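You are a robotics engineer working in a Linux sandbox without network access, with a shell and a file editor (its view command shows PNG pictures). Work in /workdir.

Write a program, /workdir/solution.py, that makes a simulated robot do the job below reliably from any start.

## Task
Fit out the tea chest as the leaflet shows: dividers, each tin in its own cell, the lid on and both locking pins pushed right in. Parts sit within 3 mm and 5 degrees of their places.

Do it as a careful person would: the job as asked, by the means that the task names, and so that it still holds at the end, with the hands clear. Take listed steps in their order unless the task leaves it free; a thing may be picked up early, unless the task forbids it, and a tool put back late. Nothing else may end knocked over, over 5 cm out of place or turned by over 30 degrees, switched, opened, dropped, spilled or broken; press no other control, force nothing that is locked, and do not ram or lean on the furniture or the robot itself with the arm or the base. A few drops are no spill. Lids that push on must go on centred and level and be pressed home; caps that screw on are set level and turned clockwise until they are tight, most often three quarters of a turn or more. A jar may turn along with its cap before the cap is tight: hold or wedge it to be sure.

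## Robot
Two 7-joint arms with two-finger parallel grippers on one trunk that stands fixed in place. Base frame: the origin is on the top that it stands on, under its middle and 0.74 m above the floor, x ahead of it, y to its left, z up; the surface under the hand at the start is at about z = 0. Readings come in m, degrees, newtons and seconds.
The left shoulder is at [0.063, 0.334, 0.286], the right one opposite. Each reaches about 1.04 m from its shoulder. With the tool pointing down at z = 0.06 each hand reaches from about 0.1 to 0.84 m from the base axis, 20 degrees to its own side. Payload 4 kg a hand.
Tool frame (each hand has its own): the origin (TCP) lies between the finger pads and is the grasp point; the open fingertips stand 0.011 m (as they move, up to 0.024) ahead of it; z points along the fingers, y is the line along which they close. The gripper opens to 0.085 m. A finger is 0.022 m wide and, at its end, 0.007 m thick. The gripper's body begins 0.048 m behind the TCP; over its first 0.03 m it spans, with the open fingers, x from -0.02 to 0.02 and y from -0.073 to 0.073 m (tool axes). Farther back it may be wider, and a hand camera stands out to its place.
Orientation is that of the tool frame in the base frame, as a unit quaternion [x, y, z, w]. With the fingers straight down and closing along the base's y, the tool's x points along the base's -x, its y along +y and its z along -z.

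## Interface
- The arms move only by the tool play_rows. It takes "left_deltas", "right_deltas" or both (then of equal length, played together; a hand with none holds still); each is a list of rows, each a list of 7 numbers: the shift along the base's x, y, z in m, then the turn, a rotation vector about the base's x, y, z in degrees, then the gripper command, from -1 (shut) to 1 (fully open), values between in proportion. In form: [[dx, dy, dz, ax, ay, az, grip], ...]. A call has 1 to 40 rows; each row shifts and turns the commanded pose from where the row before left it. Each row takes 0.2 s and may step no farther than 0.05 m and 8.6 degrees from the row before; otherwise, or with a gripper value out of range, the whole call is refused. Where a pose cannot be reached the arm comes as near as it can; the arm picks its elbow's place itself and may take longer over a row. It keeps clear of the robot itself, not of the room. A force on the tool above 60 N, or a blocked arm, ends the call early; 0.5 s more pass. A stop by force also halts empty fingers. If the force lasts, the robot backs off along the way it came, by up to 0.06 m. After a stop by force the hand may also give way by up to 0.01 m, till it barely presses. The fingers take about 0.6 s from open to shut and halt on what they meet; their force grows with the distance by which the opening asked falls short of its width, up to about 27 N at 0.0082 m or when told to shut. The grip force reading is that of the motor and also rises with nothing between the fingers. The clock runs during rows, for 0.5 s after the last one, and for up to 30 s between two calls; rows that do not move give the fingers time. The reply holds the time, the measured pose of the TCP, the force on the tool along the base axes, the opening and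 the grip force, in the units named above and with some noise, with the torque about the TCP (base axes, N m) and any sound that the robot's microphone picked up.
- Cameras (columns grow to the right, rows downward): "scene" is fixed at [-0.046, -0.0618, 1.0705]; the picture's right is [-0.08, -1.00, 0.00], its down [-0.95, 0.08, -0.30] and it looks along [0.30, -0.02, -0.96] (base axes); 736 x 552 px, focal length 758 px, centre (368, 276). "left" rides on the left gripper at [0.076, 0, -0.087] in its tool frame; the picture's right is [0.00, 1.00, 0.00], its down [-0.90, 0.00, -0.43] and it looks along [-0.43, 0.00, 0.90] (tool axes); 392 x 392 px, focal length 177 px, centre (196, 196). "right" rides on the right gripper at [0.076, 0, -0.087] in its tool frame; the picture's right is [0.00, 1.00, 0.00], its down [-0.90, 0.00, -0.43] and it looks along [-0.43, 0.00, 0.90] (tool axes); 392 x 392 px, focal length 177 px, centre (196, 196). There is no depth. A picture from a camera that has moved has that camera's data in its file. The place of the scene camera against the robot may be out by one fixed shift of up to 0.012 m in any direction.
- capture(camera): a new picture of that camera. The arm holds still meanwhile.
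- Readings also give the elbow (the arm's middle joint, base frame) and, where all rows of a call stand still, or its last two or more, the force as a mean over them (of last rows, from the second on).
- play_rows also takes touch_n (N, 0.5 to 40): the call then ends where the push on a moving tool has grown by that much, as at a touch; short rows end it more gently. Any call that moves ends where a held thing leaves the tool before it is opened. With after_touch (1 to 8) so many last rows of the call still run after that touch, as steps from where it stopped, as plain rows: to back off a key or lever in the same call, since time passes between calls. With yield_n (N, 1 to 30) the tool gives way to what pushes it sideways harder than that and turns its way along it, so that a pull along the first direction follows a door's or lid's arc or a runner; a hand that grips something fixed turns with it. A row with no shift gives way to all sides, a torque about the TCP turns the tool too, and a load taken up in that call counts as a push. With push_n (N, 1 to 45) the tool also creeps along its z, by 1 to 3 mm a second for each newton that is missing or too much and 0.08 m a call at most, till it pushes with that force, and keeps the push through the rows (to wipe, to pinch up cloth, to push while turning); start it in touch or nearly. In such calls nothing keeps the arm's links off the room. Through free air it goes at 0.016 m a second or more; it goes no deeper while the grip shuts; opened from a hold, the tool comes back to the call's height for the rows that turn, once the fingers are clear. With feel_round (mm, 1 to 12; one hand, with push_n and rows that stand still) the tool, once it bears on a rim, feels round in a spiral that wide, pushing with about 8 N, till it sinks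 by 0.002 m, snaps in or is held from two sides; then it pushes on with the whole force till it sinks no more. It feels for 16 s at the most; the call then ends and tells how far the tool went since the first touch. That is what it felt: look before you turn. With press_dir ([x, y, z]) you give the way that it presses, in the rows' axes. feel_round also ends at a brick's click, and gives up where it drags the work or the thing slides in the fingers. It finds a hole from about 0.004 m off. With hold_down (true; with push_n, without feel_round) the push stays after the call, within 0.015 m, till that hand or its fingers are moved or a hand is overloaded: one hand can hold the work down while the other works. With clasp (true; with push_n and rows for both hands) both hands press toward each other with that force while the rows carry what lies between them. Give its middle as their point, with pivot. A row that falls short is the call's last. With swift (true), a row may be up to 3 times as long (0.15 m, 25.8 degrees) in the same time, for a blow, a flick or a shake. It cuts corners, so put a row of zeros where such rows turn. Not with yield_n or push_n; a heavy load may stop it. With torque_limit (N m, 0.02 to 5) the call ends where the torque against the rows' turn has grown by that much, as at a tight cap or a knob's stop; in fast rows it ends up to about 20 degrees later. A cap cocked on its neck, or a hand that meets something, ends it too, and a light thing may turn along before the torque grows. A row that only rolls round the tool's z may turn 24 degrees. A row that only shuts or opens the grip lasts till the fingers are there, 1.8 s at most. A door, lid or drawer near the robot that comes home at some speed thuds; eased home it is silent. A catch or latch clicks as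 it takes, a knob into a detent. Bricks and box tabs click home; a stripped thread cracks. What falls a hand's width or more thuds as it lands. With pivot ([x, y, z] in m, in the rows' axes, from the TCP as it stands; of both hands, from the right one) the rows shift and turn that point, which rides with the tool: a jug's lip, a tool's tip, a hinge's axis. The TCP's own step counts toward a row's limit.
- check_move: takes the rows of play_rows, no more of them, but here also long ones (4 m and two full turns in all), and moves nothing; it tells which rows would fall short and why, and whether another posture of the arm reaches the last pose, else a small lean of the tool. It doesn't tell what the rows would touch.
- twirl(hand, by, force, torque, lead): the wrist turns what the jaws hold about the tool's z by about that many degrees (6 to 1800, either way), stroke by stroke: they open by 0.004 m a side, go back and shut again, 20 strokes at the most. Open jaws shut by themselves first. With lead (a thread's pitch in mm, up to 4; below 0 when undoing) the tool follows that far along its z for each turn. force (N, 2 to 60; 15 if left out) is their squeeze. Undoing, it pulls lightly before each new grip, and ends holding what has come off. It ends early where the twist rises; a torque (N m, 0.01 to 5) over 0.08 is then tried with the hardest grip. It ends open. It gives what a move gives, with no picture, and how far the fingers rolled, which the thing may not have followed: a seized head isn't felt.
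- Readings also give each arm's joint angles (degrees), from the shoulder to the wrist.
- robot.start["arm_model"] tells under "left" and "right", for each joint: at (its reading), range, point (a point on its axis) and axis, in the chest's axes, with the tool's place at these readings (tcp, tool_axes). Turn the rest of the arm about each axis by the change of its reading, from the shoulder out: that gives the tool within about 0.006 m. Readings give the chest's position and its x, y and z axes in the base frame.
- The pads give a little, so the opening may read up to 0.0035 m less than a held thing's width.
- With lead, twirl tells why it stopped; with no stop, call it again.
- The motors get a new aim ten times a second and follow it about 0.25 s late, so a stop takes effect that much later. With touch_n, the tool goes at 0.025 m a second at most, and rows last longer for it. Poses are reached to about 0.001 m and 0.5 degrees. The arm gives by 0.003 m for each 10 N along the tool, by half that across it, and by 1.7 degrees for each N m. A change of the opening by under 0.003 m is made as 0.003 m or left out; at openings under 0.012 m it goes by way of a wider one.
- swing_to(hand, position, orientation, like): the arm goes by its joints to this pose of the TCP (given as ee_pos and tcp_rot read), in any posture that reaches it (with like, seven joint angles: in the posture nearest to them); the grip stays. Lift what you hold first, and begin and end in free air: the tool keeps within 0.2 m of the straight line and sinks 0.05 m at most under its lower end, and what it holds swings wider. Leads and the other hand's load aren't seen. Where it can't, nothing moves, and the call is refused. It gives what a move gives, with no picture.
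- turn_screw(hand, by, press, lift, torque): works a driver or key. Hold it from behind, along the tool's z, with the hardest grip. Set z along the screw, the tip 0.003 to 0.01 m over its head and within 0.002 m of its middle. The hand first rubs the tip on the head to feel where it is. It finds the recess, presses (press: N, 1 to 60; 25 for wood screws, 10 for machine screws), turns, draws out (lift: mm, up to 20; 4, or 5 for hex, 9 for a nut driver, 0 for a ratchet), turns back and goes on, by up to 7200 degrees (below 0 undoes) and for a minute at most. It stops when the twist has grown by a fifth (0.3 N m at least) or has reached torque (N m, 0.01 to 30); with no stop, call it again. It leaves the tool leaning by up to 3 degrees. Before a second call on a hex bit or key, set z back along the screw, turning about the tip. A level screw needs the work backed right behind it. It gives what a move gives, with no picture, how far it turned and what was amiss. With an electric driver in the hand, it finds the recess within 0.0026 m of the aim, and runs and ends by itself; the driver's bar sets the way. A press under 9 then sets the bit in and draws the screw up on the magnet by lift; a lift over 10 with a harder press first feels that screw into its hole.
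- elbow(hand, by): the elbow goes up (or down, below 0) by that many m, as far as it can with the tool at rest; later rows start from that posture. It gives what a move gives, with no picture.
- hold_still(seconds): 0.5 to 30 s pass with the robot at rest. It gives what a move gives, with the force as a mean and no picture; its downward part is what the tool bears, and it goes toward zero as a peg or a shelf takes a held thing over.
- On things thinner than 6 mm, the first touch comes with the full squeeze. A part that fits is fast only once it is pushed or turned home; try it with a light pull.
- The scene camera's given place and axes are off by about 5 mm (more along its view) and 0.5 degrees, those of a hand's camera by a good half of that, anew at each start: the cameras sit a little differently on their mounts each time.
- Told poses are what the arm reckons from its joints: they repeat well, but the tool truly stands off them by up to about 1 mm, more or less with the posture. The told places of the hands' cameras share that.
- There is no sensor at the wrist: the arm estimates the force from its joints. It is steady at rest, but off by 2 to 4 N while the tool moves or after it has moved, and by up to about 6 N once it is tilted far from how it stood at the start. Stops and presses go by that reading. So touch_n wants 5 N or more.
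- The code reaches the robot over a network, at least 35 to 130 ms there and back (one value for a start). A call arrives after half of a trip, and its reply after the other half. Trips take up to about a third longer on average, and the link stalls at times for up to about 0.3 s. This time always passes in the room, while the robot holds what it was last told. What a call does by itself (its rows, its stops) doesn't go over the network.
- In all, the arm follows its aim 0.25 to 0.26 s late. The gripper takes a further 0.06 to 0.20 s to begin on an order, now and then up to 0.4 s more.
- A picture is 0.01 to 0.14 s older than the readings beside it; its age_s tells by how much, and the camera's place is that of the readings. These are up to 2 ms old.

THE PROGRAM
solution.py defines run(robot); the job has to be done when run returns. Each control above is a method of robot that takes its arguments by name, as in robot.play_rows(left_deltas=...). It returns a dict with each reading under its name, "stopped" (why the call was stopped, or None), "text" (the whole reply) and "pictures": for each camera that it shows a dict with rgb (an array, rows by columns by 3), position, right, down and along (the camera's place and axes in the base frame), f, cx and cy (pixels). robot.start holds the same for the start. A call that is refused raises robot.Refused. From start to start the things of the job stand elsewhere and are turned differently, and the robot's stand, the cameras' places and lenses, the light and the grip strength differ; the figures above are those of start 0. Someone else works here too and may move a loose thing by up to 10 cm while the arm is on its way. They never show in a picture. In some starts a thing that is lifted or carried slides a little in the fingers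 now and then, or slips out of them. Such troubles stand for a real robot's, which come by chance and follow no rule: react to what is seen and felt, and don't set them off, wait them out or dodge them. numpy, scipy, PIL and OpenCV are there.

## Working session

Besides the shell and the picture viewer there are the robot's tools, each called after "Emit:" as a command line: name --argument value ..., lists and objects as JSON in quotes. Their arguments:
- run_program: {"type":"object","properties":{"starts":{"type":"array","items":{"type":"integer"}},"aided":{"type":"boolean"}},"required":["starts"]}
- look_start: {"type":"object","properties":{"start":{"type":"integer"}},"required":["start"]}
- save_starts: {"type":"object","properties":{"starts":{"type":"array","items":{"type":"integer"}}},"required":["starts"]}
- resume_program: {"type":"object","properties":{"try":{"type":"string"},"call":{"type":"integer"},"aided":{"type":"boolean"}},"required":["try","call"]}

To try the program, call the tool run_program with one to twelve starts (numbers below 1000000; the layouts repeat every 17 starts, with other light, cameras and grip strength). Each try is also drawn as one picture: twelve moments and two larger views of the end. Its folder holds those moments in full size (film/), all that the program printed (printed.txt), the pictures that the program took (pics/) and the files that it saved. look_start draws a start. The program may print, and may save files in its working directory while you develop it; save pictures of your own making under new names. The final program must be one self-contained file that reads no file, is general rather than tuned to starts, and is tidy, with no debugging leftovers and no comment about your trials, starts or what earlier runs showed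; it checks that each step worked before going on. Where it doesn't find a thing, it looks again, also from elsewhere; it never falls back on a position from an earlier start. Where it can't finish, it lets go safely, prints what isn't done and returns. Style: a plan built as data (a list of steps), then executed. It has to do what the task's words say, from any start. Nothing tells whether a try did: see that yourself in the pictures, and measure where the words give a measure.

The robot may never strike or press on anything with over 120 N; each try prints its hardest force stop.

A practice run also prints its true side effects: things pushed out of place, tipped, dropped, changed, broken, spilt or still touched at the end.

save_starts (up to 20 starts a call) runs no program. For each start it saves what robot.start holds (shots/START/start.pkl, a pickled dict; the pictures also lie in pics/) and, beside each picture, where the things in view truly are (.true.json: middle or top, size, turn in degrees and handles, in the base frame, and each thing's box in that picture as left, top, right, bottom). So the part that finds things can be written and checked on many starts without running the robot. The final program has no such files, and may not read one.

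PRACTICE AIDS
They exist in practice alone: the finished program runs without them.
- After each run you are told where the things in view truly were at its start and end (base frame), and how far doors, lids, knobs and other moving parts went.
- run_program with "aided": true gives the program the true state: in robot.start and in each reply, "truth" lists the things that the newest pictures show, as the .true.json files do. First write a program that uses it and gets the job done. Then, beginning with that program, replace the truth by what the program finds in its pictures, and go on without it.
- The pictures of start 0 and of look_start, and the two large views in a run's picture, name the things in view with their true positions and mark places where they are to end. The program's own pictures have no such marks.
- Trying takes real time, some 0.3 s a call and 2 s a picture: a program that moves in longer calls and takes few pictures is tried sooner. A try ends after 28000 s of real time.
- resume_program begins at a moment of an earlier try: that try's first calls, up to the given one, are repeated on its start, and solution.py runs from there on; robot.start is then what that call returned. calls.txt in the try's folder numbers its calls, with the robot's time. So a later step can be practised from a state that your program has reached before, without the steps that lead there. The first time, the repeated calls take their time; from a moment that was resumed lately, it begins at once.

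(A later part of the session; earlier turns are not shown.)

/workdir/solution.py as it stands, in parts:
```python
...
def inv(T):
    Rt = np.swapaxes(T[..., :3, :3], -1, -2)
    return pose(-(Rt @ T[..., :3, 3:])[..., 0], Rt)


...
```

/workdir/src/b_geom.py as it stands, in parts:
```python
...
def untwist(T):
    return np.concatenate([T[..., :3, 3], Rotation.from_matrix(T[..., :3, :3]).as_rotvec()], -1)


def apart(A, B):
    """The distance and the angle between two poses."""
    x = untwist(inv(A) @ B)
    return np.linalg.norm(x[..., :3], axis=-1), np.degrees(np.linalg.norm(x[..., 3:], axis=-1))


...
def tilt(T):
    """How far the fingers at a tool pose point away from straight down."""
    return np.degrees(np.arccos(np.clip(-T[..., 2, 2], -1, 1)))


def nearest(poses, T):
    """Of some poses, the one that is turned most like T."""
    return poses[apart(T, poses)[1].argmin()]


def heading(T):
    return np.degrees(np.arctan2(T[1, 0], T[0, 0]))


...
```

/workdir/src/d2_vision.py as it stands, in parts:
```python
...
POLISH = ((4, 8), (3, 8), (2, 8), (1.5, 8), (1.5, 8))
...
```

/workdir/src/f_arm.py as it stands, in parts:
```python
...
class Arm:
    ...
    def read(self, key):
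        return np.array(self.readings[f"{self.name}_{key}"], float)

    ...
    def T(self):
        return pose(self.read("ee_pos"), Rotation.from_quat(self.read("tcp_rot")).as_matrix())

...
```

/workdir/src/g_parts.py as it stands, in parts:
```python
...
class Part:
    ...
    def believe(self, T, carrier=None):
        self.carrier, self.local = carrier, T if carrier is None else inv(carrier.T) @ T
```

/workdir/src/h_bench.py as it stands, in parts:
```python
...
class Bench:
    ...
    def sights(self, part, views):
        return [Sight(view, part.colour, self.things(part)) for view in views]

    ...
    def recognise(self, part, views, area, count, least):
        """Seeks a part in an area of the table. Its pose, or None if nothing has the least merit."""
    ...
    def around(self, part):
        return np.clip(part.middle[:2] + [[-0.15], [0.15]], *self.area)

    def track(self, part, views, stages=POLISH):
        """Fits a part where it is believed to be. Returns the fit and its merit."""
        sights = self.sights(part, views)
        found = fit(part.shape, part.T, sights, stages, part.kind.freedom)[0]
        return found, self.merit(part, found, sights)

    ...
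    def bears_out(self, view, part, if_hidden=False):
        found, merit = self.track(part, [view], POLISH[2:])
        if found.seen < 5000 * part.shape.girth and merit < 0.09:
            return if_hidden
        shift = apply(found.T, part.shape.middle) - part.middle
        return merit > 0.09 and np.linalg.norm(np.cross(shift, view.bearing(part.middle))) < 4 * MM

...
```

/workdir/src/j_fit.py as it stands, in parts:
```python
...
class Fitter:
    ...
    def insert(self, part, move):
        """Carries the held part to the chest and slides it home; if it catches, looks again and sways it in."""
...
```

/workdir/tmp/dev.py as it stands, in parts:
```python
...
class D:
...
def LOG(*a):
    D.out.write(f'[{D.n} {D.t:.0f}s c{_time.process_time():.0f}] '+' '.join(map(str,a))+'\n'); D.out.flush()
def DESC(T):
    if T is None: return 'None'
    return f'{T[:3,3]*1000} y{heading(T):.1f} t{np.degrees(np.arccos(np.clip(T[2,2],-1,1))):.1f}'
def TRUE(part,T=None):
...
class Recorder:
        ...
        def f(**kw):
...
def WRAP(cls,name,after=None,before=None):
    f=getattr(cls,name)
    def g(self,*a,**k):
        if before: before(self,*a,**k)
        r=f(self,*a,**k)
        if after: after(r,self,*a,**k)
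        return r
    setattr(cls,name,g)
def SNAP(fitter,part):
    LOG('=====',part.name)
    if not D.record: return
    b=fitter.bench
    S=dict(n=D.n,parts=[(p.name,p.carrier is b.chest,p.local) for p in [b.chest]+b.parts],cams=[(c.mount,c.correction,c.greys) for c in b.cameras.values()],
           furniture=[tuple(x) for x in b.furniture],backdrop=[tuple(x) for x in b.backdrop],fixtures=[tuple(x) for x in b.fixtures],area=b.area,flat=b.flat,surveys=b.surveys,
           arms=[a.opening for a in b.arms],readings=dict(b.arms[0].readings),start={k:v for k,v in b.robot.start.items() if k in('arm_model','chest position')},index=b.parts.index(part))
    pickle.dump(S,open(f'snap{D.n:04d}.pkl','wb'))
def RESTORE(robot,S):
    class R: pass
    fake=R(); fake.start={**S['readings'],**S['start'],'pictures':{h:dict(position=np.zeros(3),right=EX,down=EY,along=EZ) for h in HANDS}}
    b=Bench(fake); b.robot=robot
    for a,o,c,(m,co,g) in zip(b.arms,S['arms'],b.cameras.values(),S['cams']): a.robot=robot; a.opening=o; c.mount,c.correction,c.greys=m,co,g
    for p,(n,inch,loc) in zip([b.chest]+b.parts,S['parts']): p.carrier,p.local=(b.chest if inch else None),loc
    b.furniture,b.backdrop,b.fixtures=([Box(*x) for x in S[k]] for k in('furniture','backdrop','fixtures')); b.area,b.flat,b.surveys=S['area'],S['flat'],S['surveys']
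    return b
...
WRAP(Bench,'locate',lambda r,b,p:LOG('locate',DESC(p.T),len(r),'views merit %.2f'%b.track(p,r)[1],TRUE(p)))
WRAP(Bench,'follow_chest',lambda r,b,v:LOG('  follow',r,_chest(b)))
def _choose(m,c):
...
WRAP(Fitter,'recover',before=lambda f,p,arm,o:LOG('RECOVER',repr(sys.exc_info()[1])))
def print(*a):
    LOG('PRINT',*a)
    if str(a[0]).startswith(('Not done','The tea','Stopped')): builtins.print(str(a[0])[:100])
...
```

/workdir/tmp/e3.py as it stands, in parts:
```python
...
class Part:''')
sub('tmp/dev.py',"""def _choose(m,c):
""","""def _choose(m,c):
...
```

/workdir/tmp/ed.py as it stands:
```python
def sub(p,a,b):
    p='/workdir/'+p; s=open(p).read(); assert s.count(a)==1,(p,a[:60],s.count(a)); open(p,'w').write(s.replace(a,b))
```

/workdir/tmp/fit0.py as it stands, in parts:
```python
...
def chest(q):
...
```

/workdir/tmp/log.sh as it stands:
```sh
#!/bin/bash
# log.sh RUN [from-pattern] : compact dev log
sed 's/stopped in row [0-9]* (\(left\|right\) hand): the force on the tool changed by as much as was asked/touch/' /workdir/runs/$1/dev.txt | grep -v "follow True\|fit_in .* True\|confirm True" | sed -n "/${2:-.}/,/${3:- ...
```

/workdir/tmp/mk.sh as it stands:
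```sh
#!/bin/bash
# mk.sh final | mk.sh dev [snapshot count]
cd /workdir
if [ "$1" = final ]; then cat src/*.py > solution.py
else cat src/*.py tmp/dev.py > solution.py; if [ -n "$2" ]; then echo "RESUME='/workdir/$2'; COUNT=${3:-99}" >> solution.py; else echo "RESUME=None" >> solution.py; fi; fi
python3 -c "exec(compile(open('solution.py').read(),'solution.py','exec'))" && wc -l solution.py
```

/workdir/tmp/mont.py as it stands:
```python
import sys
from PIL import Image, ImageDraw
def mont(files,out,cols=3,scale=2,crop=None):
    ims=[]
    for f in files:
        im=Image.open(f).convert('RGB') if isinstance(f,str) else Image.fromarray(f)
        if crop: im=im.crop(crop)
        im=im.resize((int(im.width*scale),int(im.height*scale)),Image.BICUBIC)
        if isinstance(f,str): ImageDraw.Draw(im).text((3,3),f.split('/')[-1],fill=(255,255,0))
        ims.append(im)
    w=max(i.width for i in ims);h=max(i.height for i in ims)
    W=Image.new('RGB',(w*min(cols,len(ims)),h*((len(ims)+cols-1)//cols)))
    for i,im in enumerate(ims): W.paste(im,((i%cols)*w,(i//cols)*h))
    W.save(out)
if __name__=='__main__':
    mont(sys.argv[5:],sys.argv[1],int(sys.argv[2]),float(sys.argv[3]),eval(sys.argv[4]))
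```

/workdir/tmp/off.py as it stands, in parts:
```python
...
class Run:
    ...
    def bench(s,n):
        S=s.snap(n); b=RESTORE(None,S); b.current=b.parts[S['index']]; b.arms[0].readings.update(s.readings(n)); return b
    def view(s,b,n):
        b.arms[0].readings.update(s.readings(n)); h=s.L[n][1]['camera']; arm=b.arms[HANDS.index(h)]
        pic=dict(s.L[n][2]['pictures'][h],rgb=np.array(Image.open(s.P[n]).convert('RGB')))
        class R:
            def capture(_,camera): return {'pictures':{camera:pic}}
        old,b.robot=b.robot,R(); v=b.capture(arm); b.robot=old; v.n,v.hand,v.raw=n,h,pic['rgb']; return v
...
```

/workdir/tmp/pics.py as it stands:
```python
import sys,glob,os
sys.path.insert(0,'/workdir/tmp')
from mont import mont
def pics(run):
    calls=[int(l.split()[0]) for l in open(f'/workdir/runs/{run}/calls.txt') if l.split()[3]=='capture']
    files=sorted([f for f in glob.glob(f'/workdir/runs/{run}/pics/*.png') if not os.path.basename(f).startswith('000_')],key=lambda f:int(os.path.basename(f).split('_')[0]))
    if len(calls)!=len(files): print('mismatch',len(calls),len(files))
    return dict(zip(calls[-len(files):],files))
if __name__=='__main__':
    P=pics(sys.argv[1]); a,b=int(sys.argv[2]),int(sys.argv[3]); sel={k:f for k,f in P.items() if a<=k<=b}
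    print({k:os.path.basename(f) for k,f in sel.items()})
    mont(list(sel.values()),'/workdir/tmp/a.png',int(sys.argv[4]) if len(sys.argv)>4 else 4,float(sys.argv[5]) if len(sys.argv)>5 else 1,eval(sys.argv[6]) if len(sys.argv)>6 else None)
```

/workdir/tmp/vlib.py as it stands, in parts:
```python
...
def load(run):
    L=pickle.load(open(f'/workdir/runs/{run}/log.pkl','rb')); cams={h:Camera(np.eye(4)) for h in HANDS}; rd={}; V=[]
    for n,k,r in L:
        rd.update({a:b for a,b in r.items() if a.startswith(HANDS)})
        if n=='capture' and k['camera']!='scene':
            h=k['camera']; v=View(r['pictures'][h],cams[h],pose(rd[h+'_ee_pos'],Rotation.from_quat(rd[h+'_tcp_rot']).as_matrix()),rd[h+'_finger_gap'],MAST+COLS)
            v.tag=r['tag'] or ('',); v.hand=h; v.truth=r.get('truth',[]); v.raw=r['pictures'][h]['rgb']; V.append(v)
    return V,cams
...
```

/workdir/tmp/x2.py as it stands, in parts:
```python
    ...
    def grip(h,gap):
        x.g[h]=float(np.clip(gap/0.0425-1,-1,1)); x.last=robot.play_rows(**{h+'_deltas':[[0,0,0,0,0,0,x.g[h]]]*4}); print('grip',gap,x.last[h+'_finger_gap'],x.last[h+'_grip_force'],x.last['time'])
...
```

```bash
cd /workdir && python3 - <<'EOF'
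import sys; sys.path.insert(0,'tmp')
from ed import sub
p='tmp/dev.py'
s=open(p).read()
a=s.index("WRAP(Bench,'follow_chest'"); b=s.index("def print(*a):")
new='''def _fpre(b,v): D.cb=b.chest.T
def _follow(r,b,v):
    l,a=apart(D.cb,b.chest.T)
    if l>.0008 or a>.4: LOG('  chest moved',(b.chest.T-D.cb)[:2,3]*1000,'%.1f'%(heading(b.chest.T)-heading(D.cb)),len(v),'views')
WRAP(Bench,'follow_chest',_follow,_fpre)
def _choose(m,c):
    if not m: return LOG('choose NONE')
    Q=c.bench.chest.T@m.target if m.home else m.target
    LOG(f'choose {m.arm.name} cost {m.cost:.1f} tilts {tilt(c.part.T@m.grip.T):.0f}/{tilt(Q@m.grip.T):.0f} w{m.grip.width*1000:.0f} open{m.opening*1000:.0f} drop{m.drop*1000:.0f} home={m.home}',DESC(Q),'HANDOVER' if m.onward else '')
WRAP(Chooser,'choose',_choose)
WRAP(Fitter,'fit_in',before=SNAP,after=lambda r,f,p:LOG('fit_in',p.name,r))
WRAP(Fitter,'grasp',lambda r,f,p,m,v:LOG('grasped gap %.1f'%(m.arm.gap*1000),'held-nominal',untwist(m.grip.T@p.local)[:3]*1000,TRUE(p)))
def _pre(f,p,arm,park=True): D.before=p.local
def _insp(r,f,p,arm,park=True):
    x=untwist(p.local@inv(D.before)); LOG('  inspect',len(r),'views d(tool)',(p.local-D.before)[:3,3]*1000,np.degrees(x[3:]),'sup %.2f'%f.bench.track(p,r)[0].support,TRUE(p))
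WRAP(Fitter,'inspect',_insp,_pre)
WRAP(Fitter,'stroke',lambda r,f,p,m,out,sway:LOG('  stroke',r,'sway %.1f'%(sway*1000),'part-goal',(p.T-f.bench.chest.T@m.target)[:3,3]*1000,'F',m.arm.read('force'),'gap %.1f'%(m.arm.gap*1000)))
def _spre(f,p,v): D.sb=p.T
def _short(r,f,p,v):
    tg=nearest(f.bench.chest.T@p.place@p.shape.symmetries,D.sb); x=untwist(inv(tg)@D.sb)
    if np.linalg.norm(x[:3])<.03: LOG('  shortfall',None if r is None else round(r*1000,1),x[:3]*1000,np.degrees(x[3:]),TRUE(p))
WRAP(Fitter,'shortfall',_short,_spre)
WRAP(Fitter,'confirm',lambda r,f,p,arm=None:LOG('confirm',r))
WRAP(Fitter,'press',before=lambda f,p,s:LOG('PRESS'))
WRAP(Fitter,'make_room',before=lambda f,p:LOG('MAKE ROOM'))
WRAP(Fitter,'put_down',lambda r,f,p,arm,t:LOG('put_down',DESC(p.T),TRUE(p)))
WRAP(Fitter,'recover',before=lambda f,p,o:LOG('RECOVER',repr(sys.exc_info()[1])))
WRAP(Arm,'route',lambda r,a,*x:(r is None or len(r)>3) and LOG('  route',a.name,None if r is None else len(r)))
'''
s=s[:a]+new+s[b:]
s=s.replace("a.robot=robot; a.opening=o;","a.robot=robot; a.opening=o; a.aim=a.T;")
open(p,'w').write(s)
EOF
cat tmp/vlib.py | head -40; ls runs/013_start6/snap* runs/013_start15/snap*
```

```text
import sys,pickle,time,glob
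sys.path.insert(0,'/workdir/tmp')
for _f in sorted(glob.glob('/workdir/src/*.py')): exec(compile(open(_f).read(),_f,'exec'))
from mont import mont
np.set_printoptions(precision=2,suppress=True,linewidth=200)
RUNS=['004_start0']+[f'005_start{i}' for i in (1,2,4,6,8,10,13,16)]
COLS=[capsule((.06,s*.33,0),(.06,s*.33,.29),.05) for s in (1,-1)]
def load(run):
    L=pickle.load(open(f'/workdir/runs/{run}/log.pkl','rb')); cams={h:Camera(np.eye(4)) for h in HANDS}; rd={}; V=[]
    for n,k,r in L:
        rd.update({a:b for a,b in r.items() if a.startswith(HANDS)})
        if n=='capture' and k['camera']!='scene':
            h=k['camera']; v=View(r['pictures'][h],cams[h],pose(rd[h+'_ee_pos'],Rotation.from_quat(rd[h+'_tcp_rot']).as_matrix()),rd[h+'_finger_gap'],MAST+COLS)
            v.tag=r['tag'] or ('',); v.hand=h; v.truth=r.get('truth',[]); v.raw=r['pictures'][h]['rgb']; V.append(v)
    return V,cams
def draw(v,items,sc=1,col=(0,255,255),depths=None):
    im=cv2.resize(np.clip(v.rgb**.8*170,0,255).astype(np.uint8),None,fx=sc,fy=sc,interpolation=cv2.INTER_CUBIC)
    if depths is not None: im[cv2.Canny(cv2.resize((depths<.16).astype(np.uint8)*255,None,fx=sc,fy=sc),50,100)>0]=(255,0,255)
    for shape,T in items:
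        e=shape.edges; eye=apply(inv(T),v.T[:3,3]); f=np.einsum('mi,mki->mk',eye-e.points,e.faces)>0; ok=(f[:,0]!=f[:,1])|(f[:,0]&~e.smooth)
        if len(shape.solids)>1: ok&=~hidden(e.points,eye,shape.solids)
        a,z=v.project(apply(T,e.points-e.tangents*e.lengths[:,None]*.3)); b,_=v.project(apply(T,e.points+e.tangents*e.lengths[:,None]*.3)); ok&=z>.02
        for p,q in zip(a[ok],b[ok]): cv2.line(im,tuple((((p+.5)*sc-.5)*16).astype(int).tolist()),tuple((((q+.5)*sc-.5)*16).astype(int).tolist()),col,1,cv2.LINE_AA,4)
    return im
def desc(T): return f'{T[:3,3]*1000} y{heading(T):.1f} t{np.degrees(np.arccos(np.clip(T[2,2],-1,1))):.1f}'
runs/013_start15/snap0068.pkl
runs/013_start15/snap0170.pkl
runs/013_start15/snap0227.pkl
runs/013_start15/snap0287.pkl
runs/013_start15/snap0346.pkl
runs/013_start15/snap0479.pkl
runs/013_start15/snap0528.pkl
runs/013_start15/snap0577.pkl
runs/013_start15/snap0705.pkl
runs/013_start15/snap0754.pkl
runs/013_start15/snap0847.pkl
runs/013_start15/snap0896.pkl
runs/013_start15/snap0939.pkl
runs/013_start15/snap0990.pkl
runs/013_start15/snap1046.pkl
runs/013_start15/snap1411.pkl
runs/013_start15/snap1547.pkl
runs/013_start15/snap1554.pkl
runs/013_start6/snap0066.pkl
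runs/013_start6/snap0120.pkl
runs/013_start6/snap0177.pkl
runs/013_start6/snap0238.pkl
runs/013_start6/snap0298.pkl
runs/013_start6/snap0349.pkl
runs/013_start6/snap0399.pkl
runs/013_start6/snap0447.pkl
runs/013_start6/snap0538.pkl
runs/013_start6/snap0624.pkl
runs/013_start6/snap0740.pkl
runs/013_start6/snap0786.pkl
runs/013_start6/snap0832.pkl
runs/013_start6/snap0879.pkl
runs/013_start6/snap0934.pkl
runs/013_start6/snap1209.pkl
```

```bash
cd /workdir && W=150 tmp/log.sh 013_start6 "===== lid" | head -60
```

```text
[879 1363s c58] ===== lid
[883 1369s c58] locate [397.3 536.6   8.8] y-5.6 t0.0 2 views merit 0.45 | truth d=[ 0.3 -0.4 -0.2] y-96.0 t0
[883 1369s c58] choose left cost 0.4 tilts 0/0 w26 open52 drop0 home=True [332.7 125.3  40. ] y-0.1 t0.0
[901 1394s c58] picked gap 26.0 held-nominal [ 0.5 -0.6  0.1] | truth d=[ 0.7 -0.5 -0.1] y-96.0 t0
[904 1410s c59]   follow False chest [332.7 125.3   0. ] y-0.1 t0.0
[923 1442s c59]   inspect 2 views d(tool) [ 0.1  1.6 -0. ] [ 1.3 -0.1 -0.2] sup 0.43 | truth d=[-0.5  1.1  0.1] y-90.0 t0
[928 1448s c59]   stroke True part-goal [ 0.  -0.1 -0.1] F [-1.1  1.2  2.7] gap 26.0
[934 1456s c60]   shortfall 0.4 [-0.8 -1.6 -0.2] [-0.2  0.3  0.2] | truth d=[-1.1  0.2 -0.2] y-90.0 t0
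[934 1456s c60] ===== left pin
[939 1467s c60] locate [ 427.1 -137.1   20.1] y-86.4 t0.0 2 views merit 0.44 | truth d=[0.1 0.9 1.1] y-86.0 t0
[939 1467s c60] choose right cost 1.0 tilts 0/0 w12 open19 drop0 home=True [333.9 221.2  48.1] y89.8 t0.0
[953 1487s c60]    stop: touch [ 428.5 -150.6   39.9] F [-0.3, 0.0, 0.6] touch 6
[955 1489s c60] RECOVER Setback('the fingers shut to 0.0 mm on it')
[957 1492s c60] PRINT left pin: the fingers shut to 0.0 mm on it
[964 1502s c61] locate [ 435.4 -235.4   14.8] y-92.3 t0.0 3 views merit 0.41 | truth d=[-0.7  1.6 -0.2] y-93.0 t55
[964 1502s c61] choose left cost 1.6 tilts 0/0 w12 open19 drop0 home=True [333.9 221.2  48.1] y89.8 t0.0
[979 1526s c61]    stop: touch [ 435.2 -249.3   33.1] F [0.4, 0.7, -0.2] touch 6
[983 1531s c61] picked gap 11.7 held-nominal [-0.2 -0.5  3.1] | truth d=[-1.3  0.7  0.2] y-93.0 t61
[997 1553s c62] REFUSED swing_to it found no way there; nothing moved
[999 1558s c62]   inspect 2 views d(tool) [0. 0. 0.] [0. 0. 0.] sup 0.18 | truth d=[ 0.5 -2.   0.9] y90.0 t61
[1005 1564s c62]   stroke False part-goal [ 0.  10.1  1.1] F [0.8 4.3 2.8] gap 11.7
[1010 1571s c62]   inspect 2 views d(tool) [ 3.1 -0.1  0.5] [-0.   6.6 -0. ] sup 0.22 | truth d=[-0.1  1.9  0.8] y90.0 t61
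[1019 1580s c63]    stop: touch [332.4 232.8  66. ] F [1.6, 0.3, 0.2] touch 7
[1020 1582s c63]    stop: touch [332.3 230.6  66.2] F [0.4, -0.6, -1.3] touch 10
[1021 1582s c63]   stroke False part-goal [1.  3.8 0.5] F [ 0.4 -0.6 -1.3] gap 11.7
[1023 1584s c63]   inspect 1 views d(tool) [-6.3 -0.1  8.2] [ 0.  -0.2  0. ] sup 0.39 | truth d=[ 0.2 -5.6 -7.2] y90.0 t61
[1030 1591s c63]    stop: touch [332.4 241.6  74.8] F [0.4, -0.5, 0.3] touch 7
[1031 1593s c63]    stop: touch [332.1 241.4  74.7] F [0.7, 0.7, -0.2] touch 10
[1032 1593s c63]   stroke False part-goal [0.9 8.2 1.5] F [ 0.7  0.7 -0.2] gap 11.7
[1034 1594s c63]   inspect 1 views d(tool) [0. 0. 0.] [0. 0. 0.] sup 0.38 | truth d=[ 0.1 -5.9 -7.1] y90.0 t61
[1041 1601s c63]    stop: touch [331.3 241.   71.4] F [1.4, 1.6, -0.8] touch 7
[1042 1603s c63]    stop: touch [331.2 240.6  71.4] F [1.3, -0.3, -0.5] touch 10
[1043 1603s c63]   stroke False part-goal [ 0.2  8.3 -1.7] F [ 1.3 -0.3 -0.5] gap 11.7
[1045 1605s c63]   inspect 1 views d(tool) [0. 0. 0.] [0. 0. 0.] sup 0.40 | truth d=[-0.2 -5.1 -6.9] y90.0 t61
[1052 1612s c63]    stop: touch [330.1 239.6  72.7] F [0.1, 0.6, 1.2] touch 7
[1053 1614s c63]    stop: touch [330.4 239.2  72.8] F [-0.5, 0.7, 0.4] touch 10
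[1054 1614s c64]   stroke False part-goal [-0.9  8.4 -0.3] F [-0.5  0.7  0.4] gap 11.7
[1056 1615s c64]   inspect 1 views d(tool) [0. 0. 0.] [0. 0. 0.] sup 0.38 | truth d=[ 0.  -5.1 -7.2] y90.0 t60
[1063 1622s c64]    stop: touch [331.9 238.   73.1] F [0.1, 0.4, -1.1] touch 7
[1064 1624s c64]    stop: touch [332.2 237.5  73. ] F [0.9, -0.3, -0.7] touch 10
[1065 1624s c64]   stroke False part-goal [ 1.1  7.7 -0.3] F [ 0.9 -0.3 -0.7] gap 11.7
[1078 1654s c65]   inspect 2 views d(tool) [0. 0. 0.] [0. 0. 0.] sup 0.35 | truth d=[ 0.  -5.6 -7.8] y90.0 t61
[1085 1661s c65]    stop: touch [331.5 237.3  74.6] F [1.8, -0.3, -0.8] touch 7
[1086 1663s c65]    stop: touch [331.6 237.1  74.4] F [0.6, 0.1, -0.5] touch 10
[1087 1663s c65]   stroke False part-goal [0.9 9.2 1.4] F [ 0.6  0.1 -0.5] gap 11.7
[1089 1664s c65]   inspect 1 views d(tool) [0. 0. 0.] [0. 0. 0.] sup 0.38 | truth d=[-0.  -5.8 -7.8] y91.0 t61
[1096 1671s c65]    stop: touch [332.1 235.1  71.6] F [1.2, 0.2, -1.6] touch 7
[1097 1674s c65]    stop: touch [332.  235.   71.3] F [0.2, -1.0, 0.2] touch 10
[1098 1674s c65]   stroke False part-goal [ 1.   7.7 -1.9] F [ 0.2 -1.   0.2] gap 11.7
[1100 1675s c65]   inspect 1 views d(tool) [0. 0. 0.] [0. 0. 0.] sup 0.43 | truth d=[ 0.2 -5.6 -7.2] y90.0 t61
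[1107 1682s c65]    stop: touch [329.8 234.8  71.8] F [1.3, 0.9, -0.8] touch 7
[1108 1684s c65]    stop: touch [329.5 234.8  71.9] F [1.4, 0.3, -0.2] touch 10
[1109 1684s c66]   stroke False part-goal [-1.9  9.  -1.2] F [ 1.4  0.3 -0.2] gap 11.7
[1111 1685s c66]   inspect 1 views d(tool) [0. 0. 0.] [0. 0. 0.] sup 0.41 | truth d=[ 0.6 -5.3 -7.3] y90.0 t60
[1118 1692s c66]    stop: touch [332.  233.2  74.3] F [0.5, 1.6, 0.1] touch 7
[1119 1694s c66]    stop: touch [332.3 232.9  74.4] F [1.3, 0.7, -0.5] touch 10
[1120 1694s c66]   stroke False part-goal [1.6 8.4 1.4] F [ 1.3  0.7 -0.5] gap 11.7
[1122 1696s c66]   inspect 1 views d(tool) [0. 0. 0.] [0. 0. 0.] sup 0.41 | truth d=[ 0.3 -5.9 -7.7] y90.0 t61
[1129 1703s c66]    stop: touch [330.7 231.7  75.4] F [1.0, 0.6, 0.0] touch 7
[1130 1705s c66]    stop: touch [330.4 231.3  75.4] F [0.7, 0.8, -1.3] touch 10
```

```bash
cd /workdir && cat > tmp/t1.py <<'EOF'
from off import *
CALS=pickle.load(open('/workdir/tmp/cals.pkl','rb'))
import re
for run in ['013_start3','013_start13','013_start15']:
    R=Run(run); txt=open(R.dir+'/dev.txt').read().split('\n')
    for line in txt:
        m=re.match(r'\[(\d+) .*\] locate \[(.*?)\] y(\S+) t(\S+)',line)
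        if not m: continue
        n=int(m[1]); b=R.bench(n); p=b.current
        caps=[c for c in R.caps if c<=n][-2:]; V=[R.view(b,c) for c in caps]
        T=b.recognise(p,V,b.around(p) if p.boxes else b.area,4,.15)
        if T is None: print(run,n,p.name,'none'); continue
        p.believe(T); s=b.sights(p,V)
        nxt=[c for c in R.caps if c>n][0]; v=R.view(b,nxt)
        o=[]
        for w in V+[v]:
            f,me=b.track(p,[w],POLISH[2:]); o.append(f'seen {f.seen:.0f}/{5000*p.shape.girth:.0f} m {me:.2f} {b.bears_out(w,p)}')
        print(run[4:],n,p.name,'up %.2f'%p.kind.way_up(T,s) if p.kind.way_up else '',' | '.join(o))
EOF
python3 tmp/t1.py
```

```text
start3 72 back long divider up 0.28 seen 360/60 m 0.76 True | seen 552/60 m 0.51 True | seen 437/60 m 0.74 True
start3 131 front long divider up 0.60 seen 542/60 m 0.42 True | seen 509/60 m 0.44 True | seen 424/60 m 0.75 True
start3 182 left short divider up 0.63 seen 458/60 m 0.49 True | seen 500/60 m 0.49 True | seen 338/60 m 0.76 True
start3 238 right short divider up 0.53 seen 450/60 m 0.57 True | seen 320/60 m 0.76 True | seen 342/60 m 0.74 True
start3 297 red tin up 0.98 seen 233/75 m 0.72 True | seen 311/75 m 0.48 True | seen 238/75 m 0.72 True
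start3 343 yellow tin up 0.88 seen 250/75 m 0.65 True | seen 290/75 m 0.67 True | seen 239/75 m 0.72 True
start3 391 blue tin up 0.92 seen 280/75 m 0.52 True | seen 285/75 m 0.57 True | seen 243/75 m 0.63 True
start3 440 green tin up 0.90 seen 253/75 m 0.53 True | seen 318/75 m 0.44 True | seen 270/75 m 0.59 True
start3 488 orange tin up 0.74 seen 200/75 m 0.31 True | seen 299/75 m 0.51 True | seen 274/75 m 0.61 True
start3 538 black tin up 0.82 seen 307/75 m 0.11 True | seen 309/75 m 0.56 True | seen 273/75 m 0.61 True
start3 586 purple tin up 0.97 seen 281/75 m 0.51 True | seen 315/75 m 0.55 True | seen 265/75 m 0.53 True
start3 633 pink tin up 0.90 seen 284/75 m 0.64 True | seen 320/75 m 0.65 True | seen 266/75 m 0.66 True
start3 680 white tin up 0.24 seen 299/75 m 0.23 True | seen 293/75 m 0.40 True | seen 305/75 m 0.29 True
start3 722 white tin up 0.82 seen 283/75 m 0.37 True | seen 294/75 m 0.37 True | seen 236/75 m 0.31 True
start3 772 lid  seen 633/300 m 0.71 True | seen 788/300 m 0.52 True | seen 572/300 m 0.63 True
start3 831 left pin  seen 112/25 m 0.47 True | seen 57/25 m 0.54 True | seen 87/25 m 0.41 True
start3 890 right pin  seen 96/25 m 0.67 True | seen 81/25 m 0.38 True | seen 87/25 m 0.43 True
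013_start3 966 right pin noneTraceback (most recent call last):
  File "/workdir/tmp/t1.py", line 14, in <module>
    nxt=[c for c in R.caps if c>n][0]; v=R.view(b,nxt)
        ~~~~~~~~~~~~~~~~~~~~~~~~~~^^^
IndexError: list index out of range
```

```bash
cd /workdir && tmp/mk.sh dev
```

```text
2252 solution.py
```

Emit:
run_program --starts '[1,2,4,7,8,9,12,14]' --aided true

```text
start 1: the program ran to its end; ended at 1411 s after 693 calls; force stops 0; side effects: none; picture: runs/014_start1/film.png
truly, at the start (base frame, m): long divider middle [0.235, -0.213, 0.029], turned -87.0 degrees; short divider middle [0.325, -0.209, 0.029], turned -87.0 degrees; long divider middle [0.28, -0.211, 0.029], turned -87.0 degrees; short divider middle [0.37, -0.207, 0.029], turned -87.0 degrees; red tea tin middle [0.452, -0.373, 0.041], turned -111.0 degrees; blue tea tin middle [0.321, 0.226, 0.041], turned -86.0 degrees; yellow tea tin middle [0.332, -0.352, 0.041], turned -87.0 degrees; green tea tin middle [0.204, 0.25, 0.037], turned 21.0 degrees; black tea tin middle [0.252, -0.356, 0.041], turned -87.0 degrees; orange tea tin middle [0.249, 0.327, 0.041], turned -86.0 degrees; purple tea tin middle [0.459, 0.211, 0.041], turned 12.0 degrees; white tea tin middle [0.163, 0.35, 0.032], turned 152.0 degrees; pink tea tin middle [0.397, 0.185, 0.037], turned -58.0 degrees; chest lid middle [0.382, 0.375, 0.044], turned -86.0 degrees; locking pin middle [0.423, -0.172, 0.019], turned 93.0 degrees; locking pin middle [0.426, -0.23, 0.019], turned -87.0 degrees
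truly, at the end (base frame, m): chest lid middle [0.335, 0.026, 0.075], turned 90.0 degrees; locking pin middle [0.335, -0.07, 0.048], turned -90.0 degrees; locking pin middle [0.335, 0.121, 0.048], turned 90.0 degrees
The tea chest is fitted out.
calls 692 t 1410 cpu 107 rss 308 real 1193

start 2: the program ran to its end; ended at 1522 s after 746 calls; force stops 0; side effects: none; picture: runs/014_start2/film.png
truly, at the start (base frame, m): long divider middle [0.267, -0.139, 0.029], turned -98.0 degrees; short divider middle [0.356, -0.151, 0.029], turned -98.0 degrees; long divider middle [0.312, -0.145, 0.029], turned -98.0 degrees; short divider middle [0.401, -0.157, 0.029], turned -98.0 degrees; red tea tin middle [0.494, -0.37, 0.019], turned 84.0 degrees; blue tea tin middle [0.318, 0.286, 0.041], turned -12.0 degrees; yellow tea tin middle [0.356, -0.347, 0.038], turned 131.0 degrees; green tea tin middle [0.158, 0.295, 0.032], turned 44.0 degrees; black tea tin middle [0.194, -0.266, 0.036], turned -147.0 degrees; orange tea tin middle [0.259, 0.401, 0.041], turned -2.0 degrees; purple tea tin middle [0.468, 0.281, 0.041], turned -88.0 degrees; white tea tin middle [0.255, 0.498, 0.041], turned 84.0 degrees; pink tea tin middle [0.403, 0.28, 0.041], turned -88.0 degrees; chest lid middle [0.424, 0.46, 0.044], turned -70.0 degrees; locking pin middle [0.46, -0.133, 0.019], turned 82.0 degrees; locking pin middle [0.452, -0.191, 0.019], turned -98.0 degrees
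truly, at the end (base frame, m): chest lid middle [0.333, 0.076, 0.075], turned -90.0 degrees; locking pin middle [0.333, -0.02, 0.048], turned -91.0 degrees; locking pin middle [0.333, 0.171, 0.048], turned 91.0 degrees
The tea chest is fitted out.
calls 745 t 1522 cpu 109 rss 304 real 1277

start 4: the program ran to its end; ended at 1462 s after 722 calls; force stops 0; side effects: none; picture: runs/014_start4/film.png
truly, at the start (base frame, m): long divider middle [0.186, -0.259, 0.029], turned -87.0 degrees; short divider middle [0.276, -0.255, 0.029], turned -87.0 degrees; long divider middle [0.231, -0.257, 0.029], turned -87.0 degrees; short divider middle [0.321, -0.252, 0.029], turned -87.0 degrees; red tea tin middle [0.389, -0.397, 0.041], turned -60.0 degrees; blue tea tin middle [0.259, 0.158, 0.041], turned 28.0 degrees; yellow tea tin middle [0.283, -0.397, 0.041], turned -87.0 degrees; green tea tin middle [0.083, 0.163, 0.032], turned -160.0 degrees; black tea tin middle [0.136, -0.409, 0.036], turned 20.0 degrees; orange tea tin middle [0.154, 0.277, 0.036], turned -159.0 degrees; purple tea tin middle [0.417, 0.13, 0.041], turned -146.0 degrees; white tea tin middle [0.046, 0.232, 0.032], turned -71.0 degrees; pink tea tin middle [0.339, 0.155, 0.041], turned -90.0 degrees; chest lid middle [0.344, 0.3, 0.044], turned -90.0 degrees; locking pin middle [0.374, -0.218, 0.019], turned 93.0 degrees; locking pin middle [0.377, -0.276, 0.019], turned -87.0 degrees
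truly, at the end (base frame, m): chest lid middle [0.284, -0.024, 0.075], turned 90.0 degrees; locking pin middle [0.284, 0.072, 0.048], turned 90.0 degrees
The tea chest is fitted out.
calls 721 t 1462 cpu 100 rss 307 real 1233

start 7: the program ran to its end; ended at 1252 s after 638 calls; force stops 0; side effects: none; picture: runs/014_start7/film.png
truly, at the start (base frame, m): long divider middle [0.248, -0.104, 0.029], turned -94.0 degrees; short divider middle [0.338, -0.11, 0.029], turned -94.0 degrees; long divider middle [0.293, -0.107, 0.029], turned -94.0 degrees; short divider middle [0.383, -0.114, 0.029], turned -94.0 degrees; red tea tin middle [0.469, -0.309, 0.037], turned -29.0 degrees; blue tea tin middle [0.289, 0.296, 0.041], turned -94.0 degrees; yellow tea tin middle [0.304, -0.268, 0.041], turned -15.0 degrees; green tea tin middle [0.23, 0.329, 0.041], turned -102.0 degrees; black tea tin middle [0.248, -0.247, 0.041], turned -94.0 degrees; orange tea tin middle [0.172, 0.426, 0.032], turned 38.0 degrees; purple tea tin middle [0.468, 0.292, 0.041], turned -155.0 degrees; white tea tin middle [0.17, 0.497, 0.032], turned -174.0 degrees; pink tea tin middle [0.361, 0.296, 0.041], turned -66.0 degrees; chest lid middle [0.419, 0.47, 0.044], turned 125.0 degrees; locking pin middle [0.44, -0.086, 0.019], turned 86.0 degrees; locking pin middle [0.436, -0.143, 0.019], turned -94.0 degrees
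truly, at the end (base frame, m): chest lid middle [0.334, 0.126, 0.075], turned 90.0 degrees; locking pin middle [0.334, 0.03, 0.048], turned -90.0 degrees
The tea chest is fitted out.
calls 637 t 1252 cpu 89 rss 306 real 1085

start 8: the program ran to its end; ended at 1536 s after 753 calls; force stops 0; side effects: none; picture: runs/014_start8/film.png
truly, at the start (base frame, m): long divider middle [0.163, -0.311, 0.029], turned -92.0 degrees; short divider middle [0.253, -0.314, 0.029], turned -92.0 degrees; long divider middle [0.208, -0.312, 0.029], turned -92.0 degrees; short divider middle [0.298, -0.315, 0.029], turned -92.0 degrees; red tea tin middle [0.363, -0.399, 0.041], turned 33.0 degrees; blue tea tin middle [0.224, 0.105, 0.041], turned -90.0 degrees; yellow tea tin middle [0.22, -0.491, 0.041], turned -88.0 degrees; green tea tin middle [0.146, 0.126, 0.041], turned -169.0 degrees; black tea tin middle [0.156, -0.438, 0.041], turned -146.0 degrees; orange tea tin middle [0.068, 0.221, 0.019], turned -80.0 degrees; purple tea tin middle [0.405, 0.112, 0.034], turned -70.0 degrees; white tea tin middle [0.001, 0.211, 0.032], turned -22.0 degrees; pink tea tin middle [0.294, 0.047, 0.035], turned 179.0 degrees; chest lid middle [0.294, 0.25, 0.044], turned -90.0 degrees; locking pin middle [0.354, -0.285, 0.019], turned 88.0 degrees; locking pin middle [0.352, -0.343, 0.019], turned -92.0 degrees
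truly, at the end (base frame, m): chest lid middle [0.233, -0.074, 0.075], turned -90.0 degrees; locking pin middle [0.233, -0.17, 0.048], turned -90.0 degrees; locking pin middle [0.233, 0.021, 0.048], turned 90.0 degrees
The tea chest is fitted out.
calls 751 t 1536 cpu 104 rss 312 real 1322

start 9: the program ran to its end; ended at 1416 s after 729 calls; force stops 0; side effects: none; picture: runs/014_start9/film.png
truly, at the start (base frame, m): long divider middle [0.172, -0.233, 0.029], turned -86.0 degrees; short divider middle [0.262, -0.226, 0.029], turned -86.0 degrees; long divider middle [0.217, -0.229, 0.029], turned -86.0 degrees; short divider middle [0.307, -0.222, 0.029], turned -86.0 degrees; red tea tin middle [0.382, -0.38, 0.041], turned 46.0 degrees; blue tea tin middle [0.236, 0.173, 0.037], turned -138.0 degrees; yellow tea tin middle [0.276, -0.324, 0.041], turned -172.0 degrees; green tea tin middle [0.171, 0.239, 0.041], turned -90.0 degrees; black tea tin middle [-0.025, -0.238, 0.032], turned 66.0 degrees; orange tea tin middle [0.095, 0.23, 0.032], turned -8.0 degrees; purple tea tin middle [0.384, 0.21, 0.041], turned 100.0 degrees; pink tea tin middle [0.301, 0.218, 0.041], turned -90.0 degrees; chest lid middle [0.307, 0.362, 0.044], turned -90.0 degrees; locking pin middle [0.359, -0.186, 0.019], turned 94.0 degrees; locking pin middle [0.363, -0.244, 0.019], turned -86.0 degrees; leaflet middle [0.521, 0.048, 0.133], turned -91.0 degrees
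truly, at the end (base frame, m): chest lid middle [0.234, 0.025, 0.075], turned -90.0 degrees; locking pin middle [0.233, 0.121, 0.048], turned 90.0 degrees; locking pin middle [0.233, -0.071, 0.048], turned -90.0 degrees
The tea chest is fitted out.
calls 725 t 1416 cpu 116 rss 313 real 1206

start 12: the program ran to its end; ended at 1629 s after 813 calls; force stops 0; side effects: none; picture: runs/014_start12/film.png
truly, at the start (base frame, m): long divider middle [0.263, -0.404, 0.029], turned -92.0 degrees; short divider middle [0.352, -0.407, 0.029], turned -92.0 degrees; long divider middle [0.307, -0.406, 0.029], turned -92.0 degrees; short divider middle [0.397, -0.409, 0.029], turned -92.0 degrees; red tea tin middle [0.449, -0.54, 0.041], turned -135.0 degrees; blue tea tin middle [0.324, 0.005, 0.041], turned -90.0 degrees; yellow tea tin middle [0.347, -0.55, 0.041], turned -92.0 degrees; green tea tin middle [0.211, 0.041, 0.037], turned -50.0 degrees; black tea tin middle [0.058, -0.431, 0.032], turned -8.0 degrees; orange tea tin middle [0.127, 0.098, 0.032], turned 165.0 degrees; purple tea tin middle [0.453, -0.024, 0.041], turned 39.0 degrees; white tea tin middle [0.196, 0.283, 0.019], turned 46.0 degrees; pink tea tin middle [0.389, 0.005, 0.041], turned -90.0 degrees; chest lid middle [0.37, 0.166, 0.044], turned 91.0 degrees; locking pin middle [0.454, -0.379, 0.019], turned 88.0 degrees; locking pin middle [0.451, -0.437, 0.019], turned -92.0 degrees
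truly, at the end (base frame, m): chest lid middle [0.334, -0.173, 0.075], turned 90.0 degrees; locking pin middle [0.335, -0.269, 0.048], turned -90.0 degrees
The tea chest is fitted out.
calls 813 t 1629 cpu 122 rss 305 real 1371

start 14: the program ran to its end; ended at 1177 s after 597 calls; force stops 0; side effects: none; picture: runs/014_start14/film.png
truly, at the start (base frame, m): long divider middle [0.27, -0.433, 0.029], turned -87.0 degrees; short divider middle [0.36, -0.429, 0.029], turned -87.0 degrees; long divider middle [0.315, -0.431, 0.029], turned -87.0 degrees; short divider middle [0.405, -0.427, 0.029], turned -87.0 degrees; red tea tin middle [0.482, -0.532, 0.041], turned 28.0 degrees; blue tea tin middle [0.329, 0.016, 0.041], turned -89.0 degrees; yellow tea tin middle [0.38, -0.538, 0.041], turned 49.0 degrees; green tea tin middle [0.263, 0.035, 0.041], turned -89.0 degrees; black tea tin middle [0.17, -0.499, 0.032], turned 45.0 degrees; orange tea tin middle [0.154, 0.063, 0.032], turned -14.0 degrees; purple tea tin middle [0.466, -0.012, 0.041], turned 13.0 degrees; white tea tin middle [0.099, 0.197, 0.032], turned 79.0 degrees; pink tea tin middle [0.394, 0.016, 0.041], turned -89.0 degrees; chest lid middle [0.431, 0.178, 0.044], turned 23.0 degrees; locking pin middle [0.458, -0.392, 0.019], turned 93.0 degrees; locking pin middle [0.461, -0.45, 0.019], turned -87.0 degrees
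truly, at the end (base frame, m): chest lid middle [0.334, -0.172, 0.075], turned -90.0 degrees; locking pin middle [0.334, -0.077, 0.048], turned 91.0 degrees
The tea chest is fitted out.
calls 597 t 1177 cpu 88 rss 297 real 1040
```

```bash
cd /workdir && cp -r src bak/src_run014; for s in 1 2 4 7 8 9 12 14; do echo "#### $s"; W=170 tmp/log.sh 014_start$s | grep -E "RECOVER|PRINT|stroke False|PRESS|MAKE|NONE|REFUSED|SOUND|route|look failed|chest moved|HANDOVER|confirm False|Trace"; done
```

```text
#### 1
[28 53s c4]   chest moved [6.7 3.6] 0.2 2 views
[57 118s c8]   chest moved [-3.4  1.1] -0.1 2 views
[272 560s c49]   chest moved [0.4 1.1] -0.3 1 views
[314 640s c53] confirm False
[416 843s c66]   chest moved [0.8 0.1] -0.0 2 views
[499 1008s c76]   chest moved [ 0.4 -0.8] -0.1 10 views
[523 1067s c83]   chest moved [-1.1  0.1] 0.0 1 views
[535 1082s c83]   chest moved [1.  0.4] 0.1 2 views
[565 1141s c87]   chest moved [-0.4  2.7] 0.2 3 views
[583 1178s c94] choose NONE
[583 1178s c94] MAKE ROOM
[608 1224s c97]   chest moved [-0.1 -2. ] -0.0 10 views
[626 1267s c101]   chest moved [ 0.1 -2.1] -0.0 1 views
[634 1286s c102]   chest moved [ 0.5 -0.9] -0.1 1 views
[661 1334s c103]   chest moved [0.8 2.3] -0.1 1 views
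[667 1348s c104]   chest moved [-0.3  0.4] 0.5 1 views
[678 1368s c104]   chest moved [-1.2 -0.8] 0.4 2 views
[678 1368s c105] REFUSED swing_to it found no way there; nothing moved
[684 1388s c105]   chest moved [ 0.4 -1.6] -0.3 2 views
[690 1405s c107]   chest moved [-0.2  1. ] 0.3 2 views
[692 1410s c107] PRINT The tea chest is fitted out.
#### 2
[25 44s c4]   chest moved [-2.2 -5.7] 0.4 2 views
[56 116s c8]   chest moved [1.6 0.4] -0.3 2 views
[115 246s c30] REFUSED swing_to it found no way there; nothing moved
[237 499s c53] RECOVER Setback('it is no longer where it was')
[240 503s c53] PRINT red tin: it is no longer where it was
[285 599s c59]   chest moved [-1.  -1.5] -0.2 1 views
[312 653s c61]    SOUND ['heard: thud']
[312 653s c61] RECOVER Slipped('it slipped out of the fingers')
[314 656s c61] PRINT yellow tin: it slipped out of the fingers
[360 761s c69]    SOUND ['heard: thud']
[360 761s c69] RECOVER Slipped('it slipped out of the fingers')
[362 764s c69] PRINT yellow tin: it slipped out of the fingers
[380 808s c71]   chest moved [0.7 0.7] 0.1 1 views
[411 865s c74]    SOUND ['heard: thud']
[411 865s c74] RECOVER Slipped('it slipped out of the fingers')
[413 868s c74] PRINT blue tin: it slipped out of the fingers
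[464 956s c80]   chest moved [-0.5 -0.9] -0.1 1 views
[533 1098s c89]   chest moved [0.9 0.8] 0.2 1 views
[651 1323s c101]   chest moved [-0.7  1.8] -0.1 3 views
[679 1380s c103]   chest moved [-0.  -5.2] 0.3 1 views
[697 1412s c104]   chest moved [0.1 1.1] 0.0 2 views
[716 1456s c106]   chest moved [0. 2.] 0.0 1 views
[722 1468s c106]   chest moved [-0.5  1.2] 0.3 1 views
[738 1501s c108]   chest moved [-0.3 -0.8] 0.1 2 views
[745 1522s c109] PRINT The tea chest is fitted out.
#### 4
[26 45s c4]   chest moved [-4.9  1. ] 0.0 2 views
[55 104s c8]   chest moved [ 2.1 -3.2] -0.2 2 views
[262 526s c47]    SOUND ['heard: thud']
[262 526s c47] RECOVER Slipped('it slipped out of the fingers')
[264 530s c47] PRINT yellow tin: it slipped out of the fingers
[358 728s c60]   chest moved [ 0.8 -0.3] 0.1 1 views
[389 802s c64]   chest moved [ 0.7 -0.5] -0.0 1 views
[402 824s c65] REFUSED swing_to it found no way there; nothing moved
[416 855s c67] RECOVER Setback('it is no longer where it was')
[419 859s c67] PRINT orange tin: it is no longer where it was
[596 1201s c90]   chest moved [1.  0.2] 0.0 2 views
[623 1255s c92]   chest moved [-2.2  3.5] 0.2 3 views
[653 1313s c94]   chest moved [ 0.9 -4.2] -0.1 1 views
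[661 1328s c95]   chest moved [-0.4  0.1] -0.5 1 views
[663 1335s c95]   chest moved [ 0.1 -0.8] 0.1 1 views
[672 1345s c95]   chest moved [0.5 0.9] 0.1 2 views
[690 1394s c97]   chest moved [-0.2  1.2] -0.3 1 views
[700 1414s c98]   chest moved [0.1 1.2] -0.1 1 views
[707 1423s c98]   chest moved [-0.2 -1. ] -0.2 2 views
[712 1436s c99]   chest moved [ 0.  -0.9] -0.0 2 views
[719 1456s c100]   chest moved [-0.   1.4] 0.5 2 views
[721 1462s c100] PRINT The tea chest is fitted out.
#### 7
[25 47s c4]   chest moved [0.3 6.1] 0.3 2 views
[56 116s c8]   chest moved [-0.8 -1.8] -0.5 2 views
[66 130s c10]   chest moved [0.  1.1] 0.2 10 views
[148 312s c38] REFUSED swing_to it found no way there; nothing moved
[241 502s c48]   chest moved [-0.2 -1.3] -0.1 1 views
[274 559s c51]   chest moved [0.3 1.3] 0.0 1 views
[408 813s c67]   chest moved [0.8 1.1] -0.1 1 views
[475 946s c73]   chest moved [-0.2 -1. ] -0.1 2 views
[528 1042s c80]   chest moved [-0.4  1. ] -0.0 3 views
[549 1084s c82] RECOVER Setback('it is no longer where it was')
[552 1088s c82] PRINT left pin: it is no longer where it was
[572 1124s c84]   chest moved [-0.3 -3.5] -0.5 1 views
[608 1194s c86]   chest moved [0.1 2.6] 0.2 1 views
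[630 1234s c88]   chest moved [ 0.7 -0.6] -0.0 2 views
[635 1247s c89]   chest moved [-0.6  0.5] -0.2 2 views
[637 1252s c89] PRINT The tea chest is fitted out.
#### 8
[56 110s c8]   chest moved [-0.9 -1.3] 0.1 2 views
[73 161s c26] choose left cost 1.9 tilts 32/15 w5 open23 drop0 home=False [360.   0. 220.] y90.0 t15.0 HANDOVER
[106 239s c29]   chest moved [0.3 1. ] -0.1 1 views
[341 687s c53] REFUSED swing_to it found no way there; nothing moved
[378 758s c56] REFUSED swing_to it found no way there; nothing moved
[609 1257s c92]   chest moved [0.  1.2] 0.0 1 views
[650 1335s c96]   chest moved [-1.2 -1.6] -0.1 3 views
[697 1419s c99]   chest moved [-0.1  0.8] -0.1 2 views
[719 1470s c101]   chest moved [-0.5  0.6] -0.0 1 views
[730 1493s c101]   chest moved [-0.6  1.2] 0.1 1 views
[737 1502s c102]   chest moved [ 0. -1.] 0.1 2 views
[751 1536s c104] PRINT The tea chest is fitted out.
#### 9
[26 50s c4]   chest moved [ 1.2 -7.2] 0.1 2 views
[85 192s c28] RECOVER Setback('the fingers shut to 7.4 mm on it')
[88 197s c28] PRINT back long divider: the fingers shut to 7.4 mm on it
[95 212s c29] REFUSED swing_to it found no way there; nothing moved
[199 403s c41] REFUSED swing_to it found no way there; nothing moved
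[200 404s c41] REFUSED swing_to it found no way there; nothing moved
[201 405s c41] REFUSED swing_to it found no way there; nothing moved
[411 823s c66]   chest moved [1.1 0.1] -0.2 1 views
[437 880s c78]   route left None
[437 880s c78] RECOVER Setback('the left arm finds no way there')
[437 880s c78] PRINT black tin: the left arm finds no way there
[508 1020s c94]   chest moved [-0.3  0.8] 0.1 2 views
[623 1229s c108]   chest moved [-1.3  0.9] -0.1 3 views
[655 1282s c110]   chest moved [ 0.1 -1.7] 0.0 1 views
[672 1312s c111]   chest moved [-0.1  1. ] -0.2 2 views
[704 1374s c113]   chest moved [0.1 1. ] 0.0 1 views
[725 1416s c116] PRINT The tea chest is fitted out.
#### 12
[27 65s c4]   chest moved [-4.6  1.2] -0.1 2 views
[55 128s c8]   chest moved [ 1.1 -1. ] -0.2 2 views
[152 329s c36] RECOVER Setback('it is no longer where it was')
[154 331s c36] PRINT left short divider: it is no longer where it was
[207 425s c41]   chest moved [-0.8  0.4] 0.1 1 views
[269 538s c46]    SOUND ['heard: thud']
[269 538s c46] RECOVER Slipped('it slipped out of the fingers')
[271 541s c46] PRINT yellow tin: it slipped out of the fingers
[286 569s c48]    SOUND ['heard: thud']
[286 569s c48] RECOVER Slipped('it slipped out of the fingers')
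[288 572s c48] PRINT yellow tin: it slipped out of the fingers
[342 680s c54]   chest moved [0.2 0.8] -0.0 1 views
[632 1288s c102]   chest moved [-0.9  0.8] 0.1 1 views
[659 1331s c104] RECOVER Slipped('it slipped out of the fingers')
[661 1334s c104] PRINT lid: it slipped out of the fingers
[687 1388s c107]   chest moved [-0.3  3. ] 0.0 3 views
[730 1462s c113]   chest moved [ 0.6 -1.8] -0.0 10 views
[747 1495s c117]   chest moved [-0.  -2.1] 0.1 1 views
[764 1527s c118]   chest moved [0.4 1. ] 0.0 2 views
[783 1562s c119]   chest moved [-0.2  1.8] 0.2 1 views
[791 1583s c119]   chest moved [0.2 1.3] -0.2 1 views
[794 1587s c120]   chest moved [0.1 1.1] -0.0 1 views
[801 1599s c120]   chest moved [-0.8 -1. ] 0.3 2 views
[806 1609s c121]   chest moved [ 0.4 -1.4] -0.5 2 views
[811 1623s c122]   chest moved [-0.2  0.8] 0.2 2 views
[813 1629s c122] PRINT The tea chest is fitted out.
#### 14
[28 44s c4]   chest moved [-3.2 -0.1] -0.3 2 views
[56 102s c8]   chest moved [ 2.3 -0.5] 0.1 2 views
[104 209s c34]   chest moved [-1.2  0.3] 0.2 2 views
[120 237s c36]   chest moved [ 0.9 -0. ] -0.1 1 views
[175 358s c45]   chest moved [-0.1 -1.2] -0.0 2 views
[191 389s c47]   chest moved [-0.2  1.1] 0.0 1 views
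[255 517s c53]   chest moved [-0.  1.] -0.1 1 views
[502 985s c81]   chest moved [0.1 2.6] -0.1 3 views
[529 1034s c84]   chest moved [ 0. -4.] 0.2 1 views
[546 1067s c84]   chest moved [-0.4  1.4] -0.3 2 views
[566 1110s c86]   chest moved [0.2 1.8] 0.2 1 views
[573 1125s c86]   chest moved [0.3 0.7] 0.2 1 views
[575 1132s c86]   chest moved [-0.1  1. ] -0.3 1 views
[578 1137s c86]   chest moved [-0.2  1.8] 0.1 1 views
[585 1148s c87]   chest moved [-0.8 -0.9] -0.0 2 views
[590 1158s c87]   chest moved [ 0.6 -2.7] -0.0 2 views
[595 1171s c88]   chest moved [-0.2  2.4] 0.0 2 views
[597 1177s c88] PRINT The tea chest is fitted out.
```

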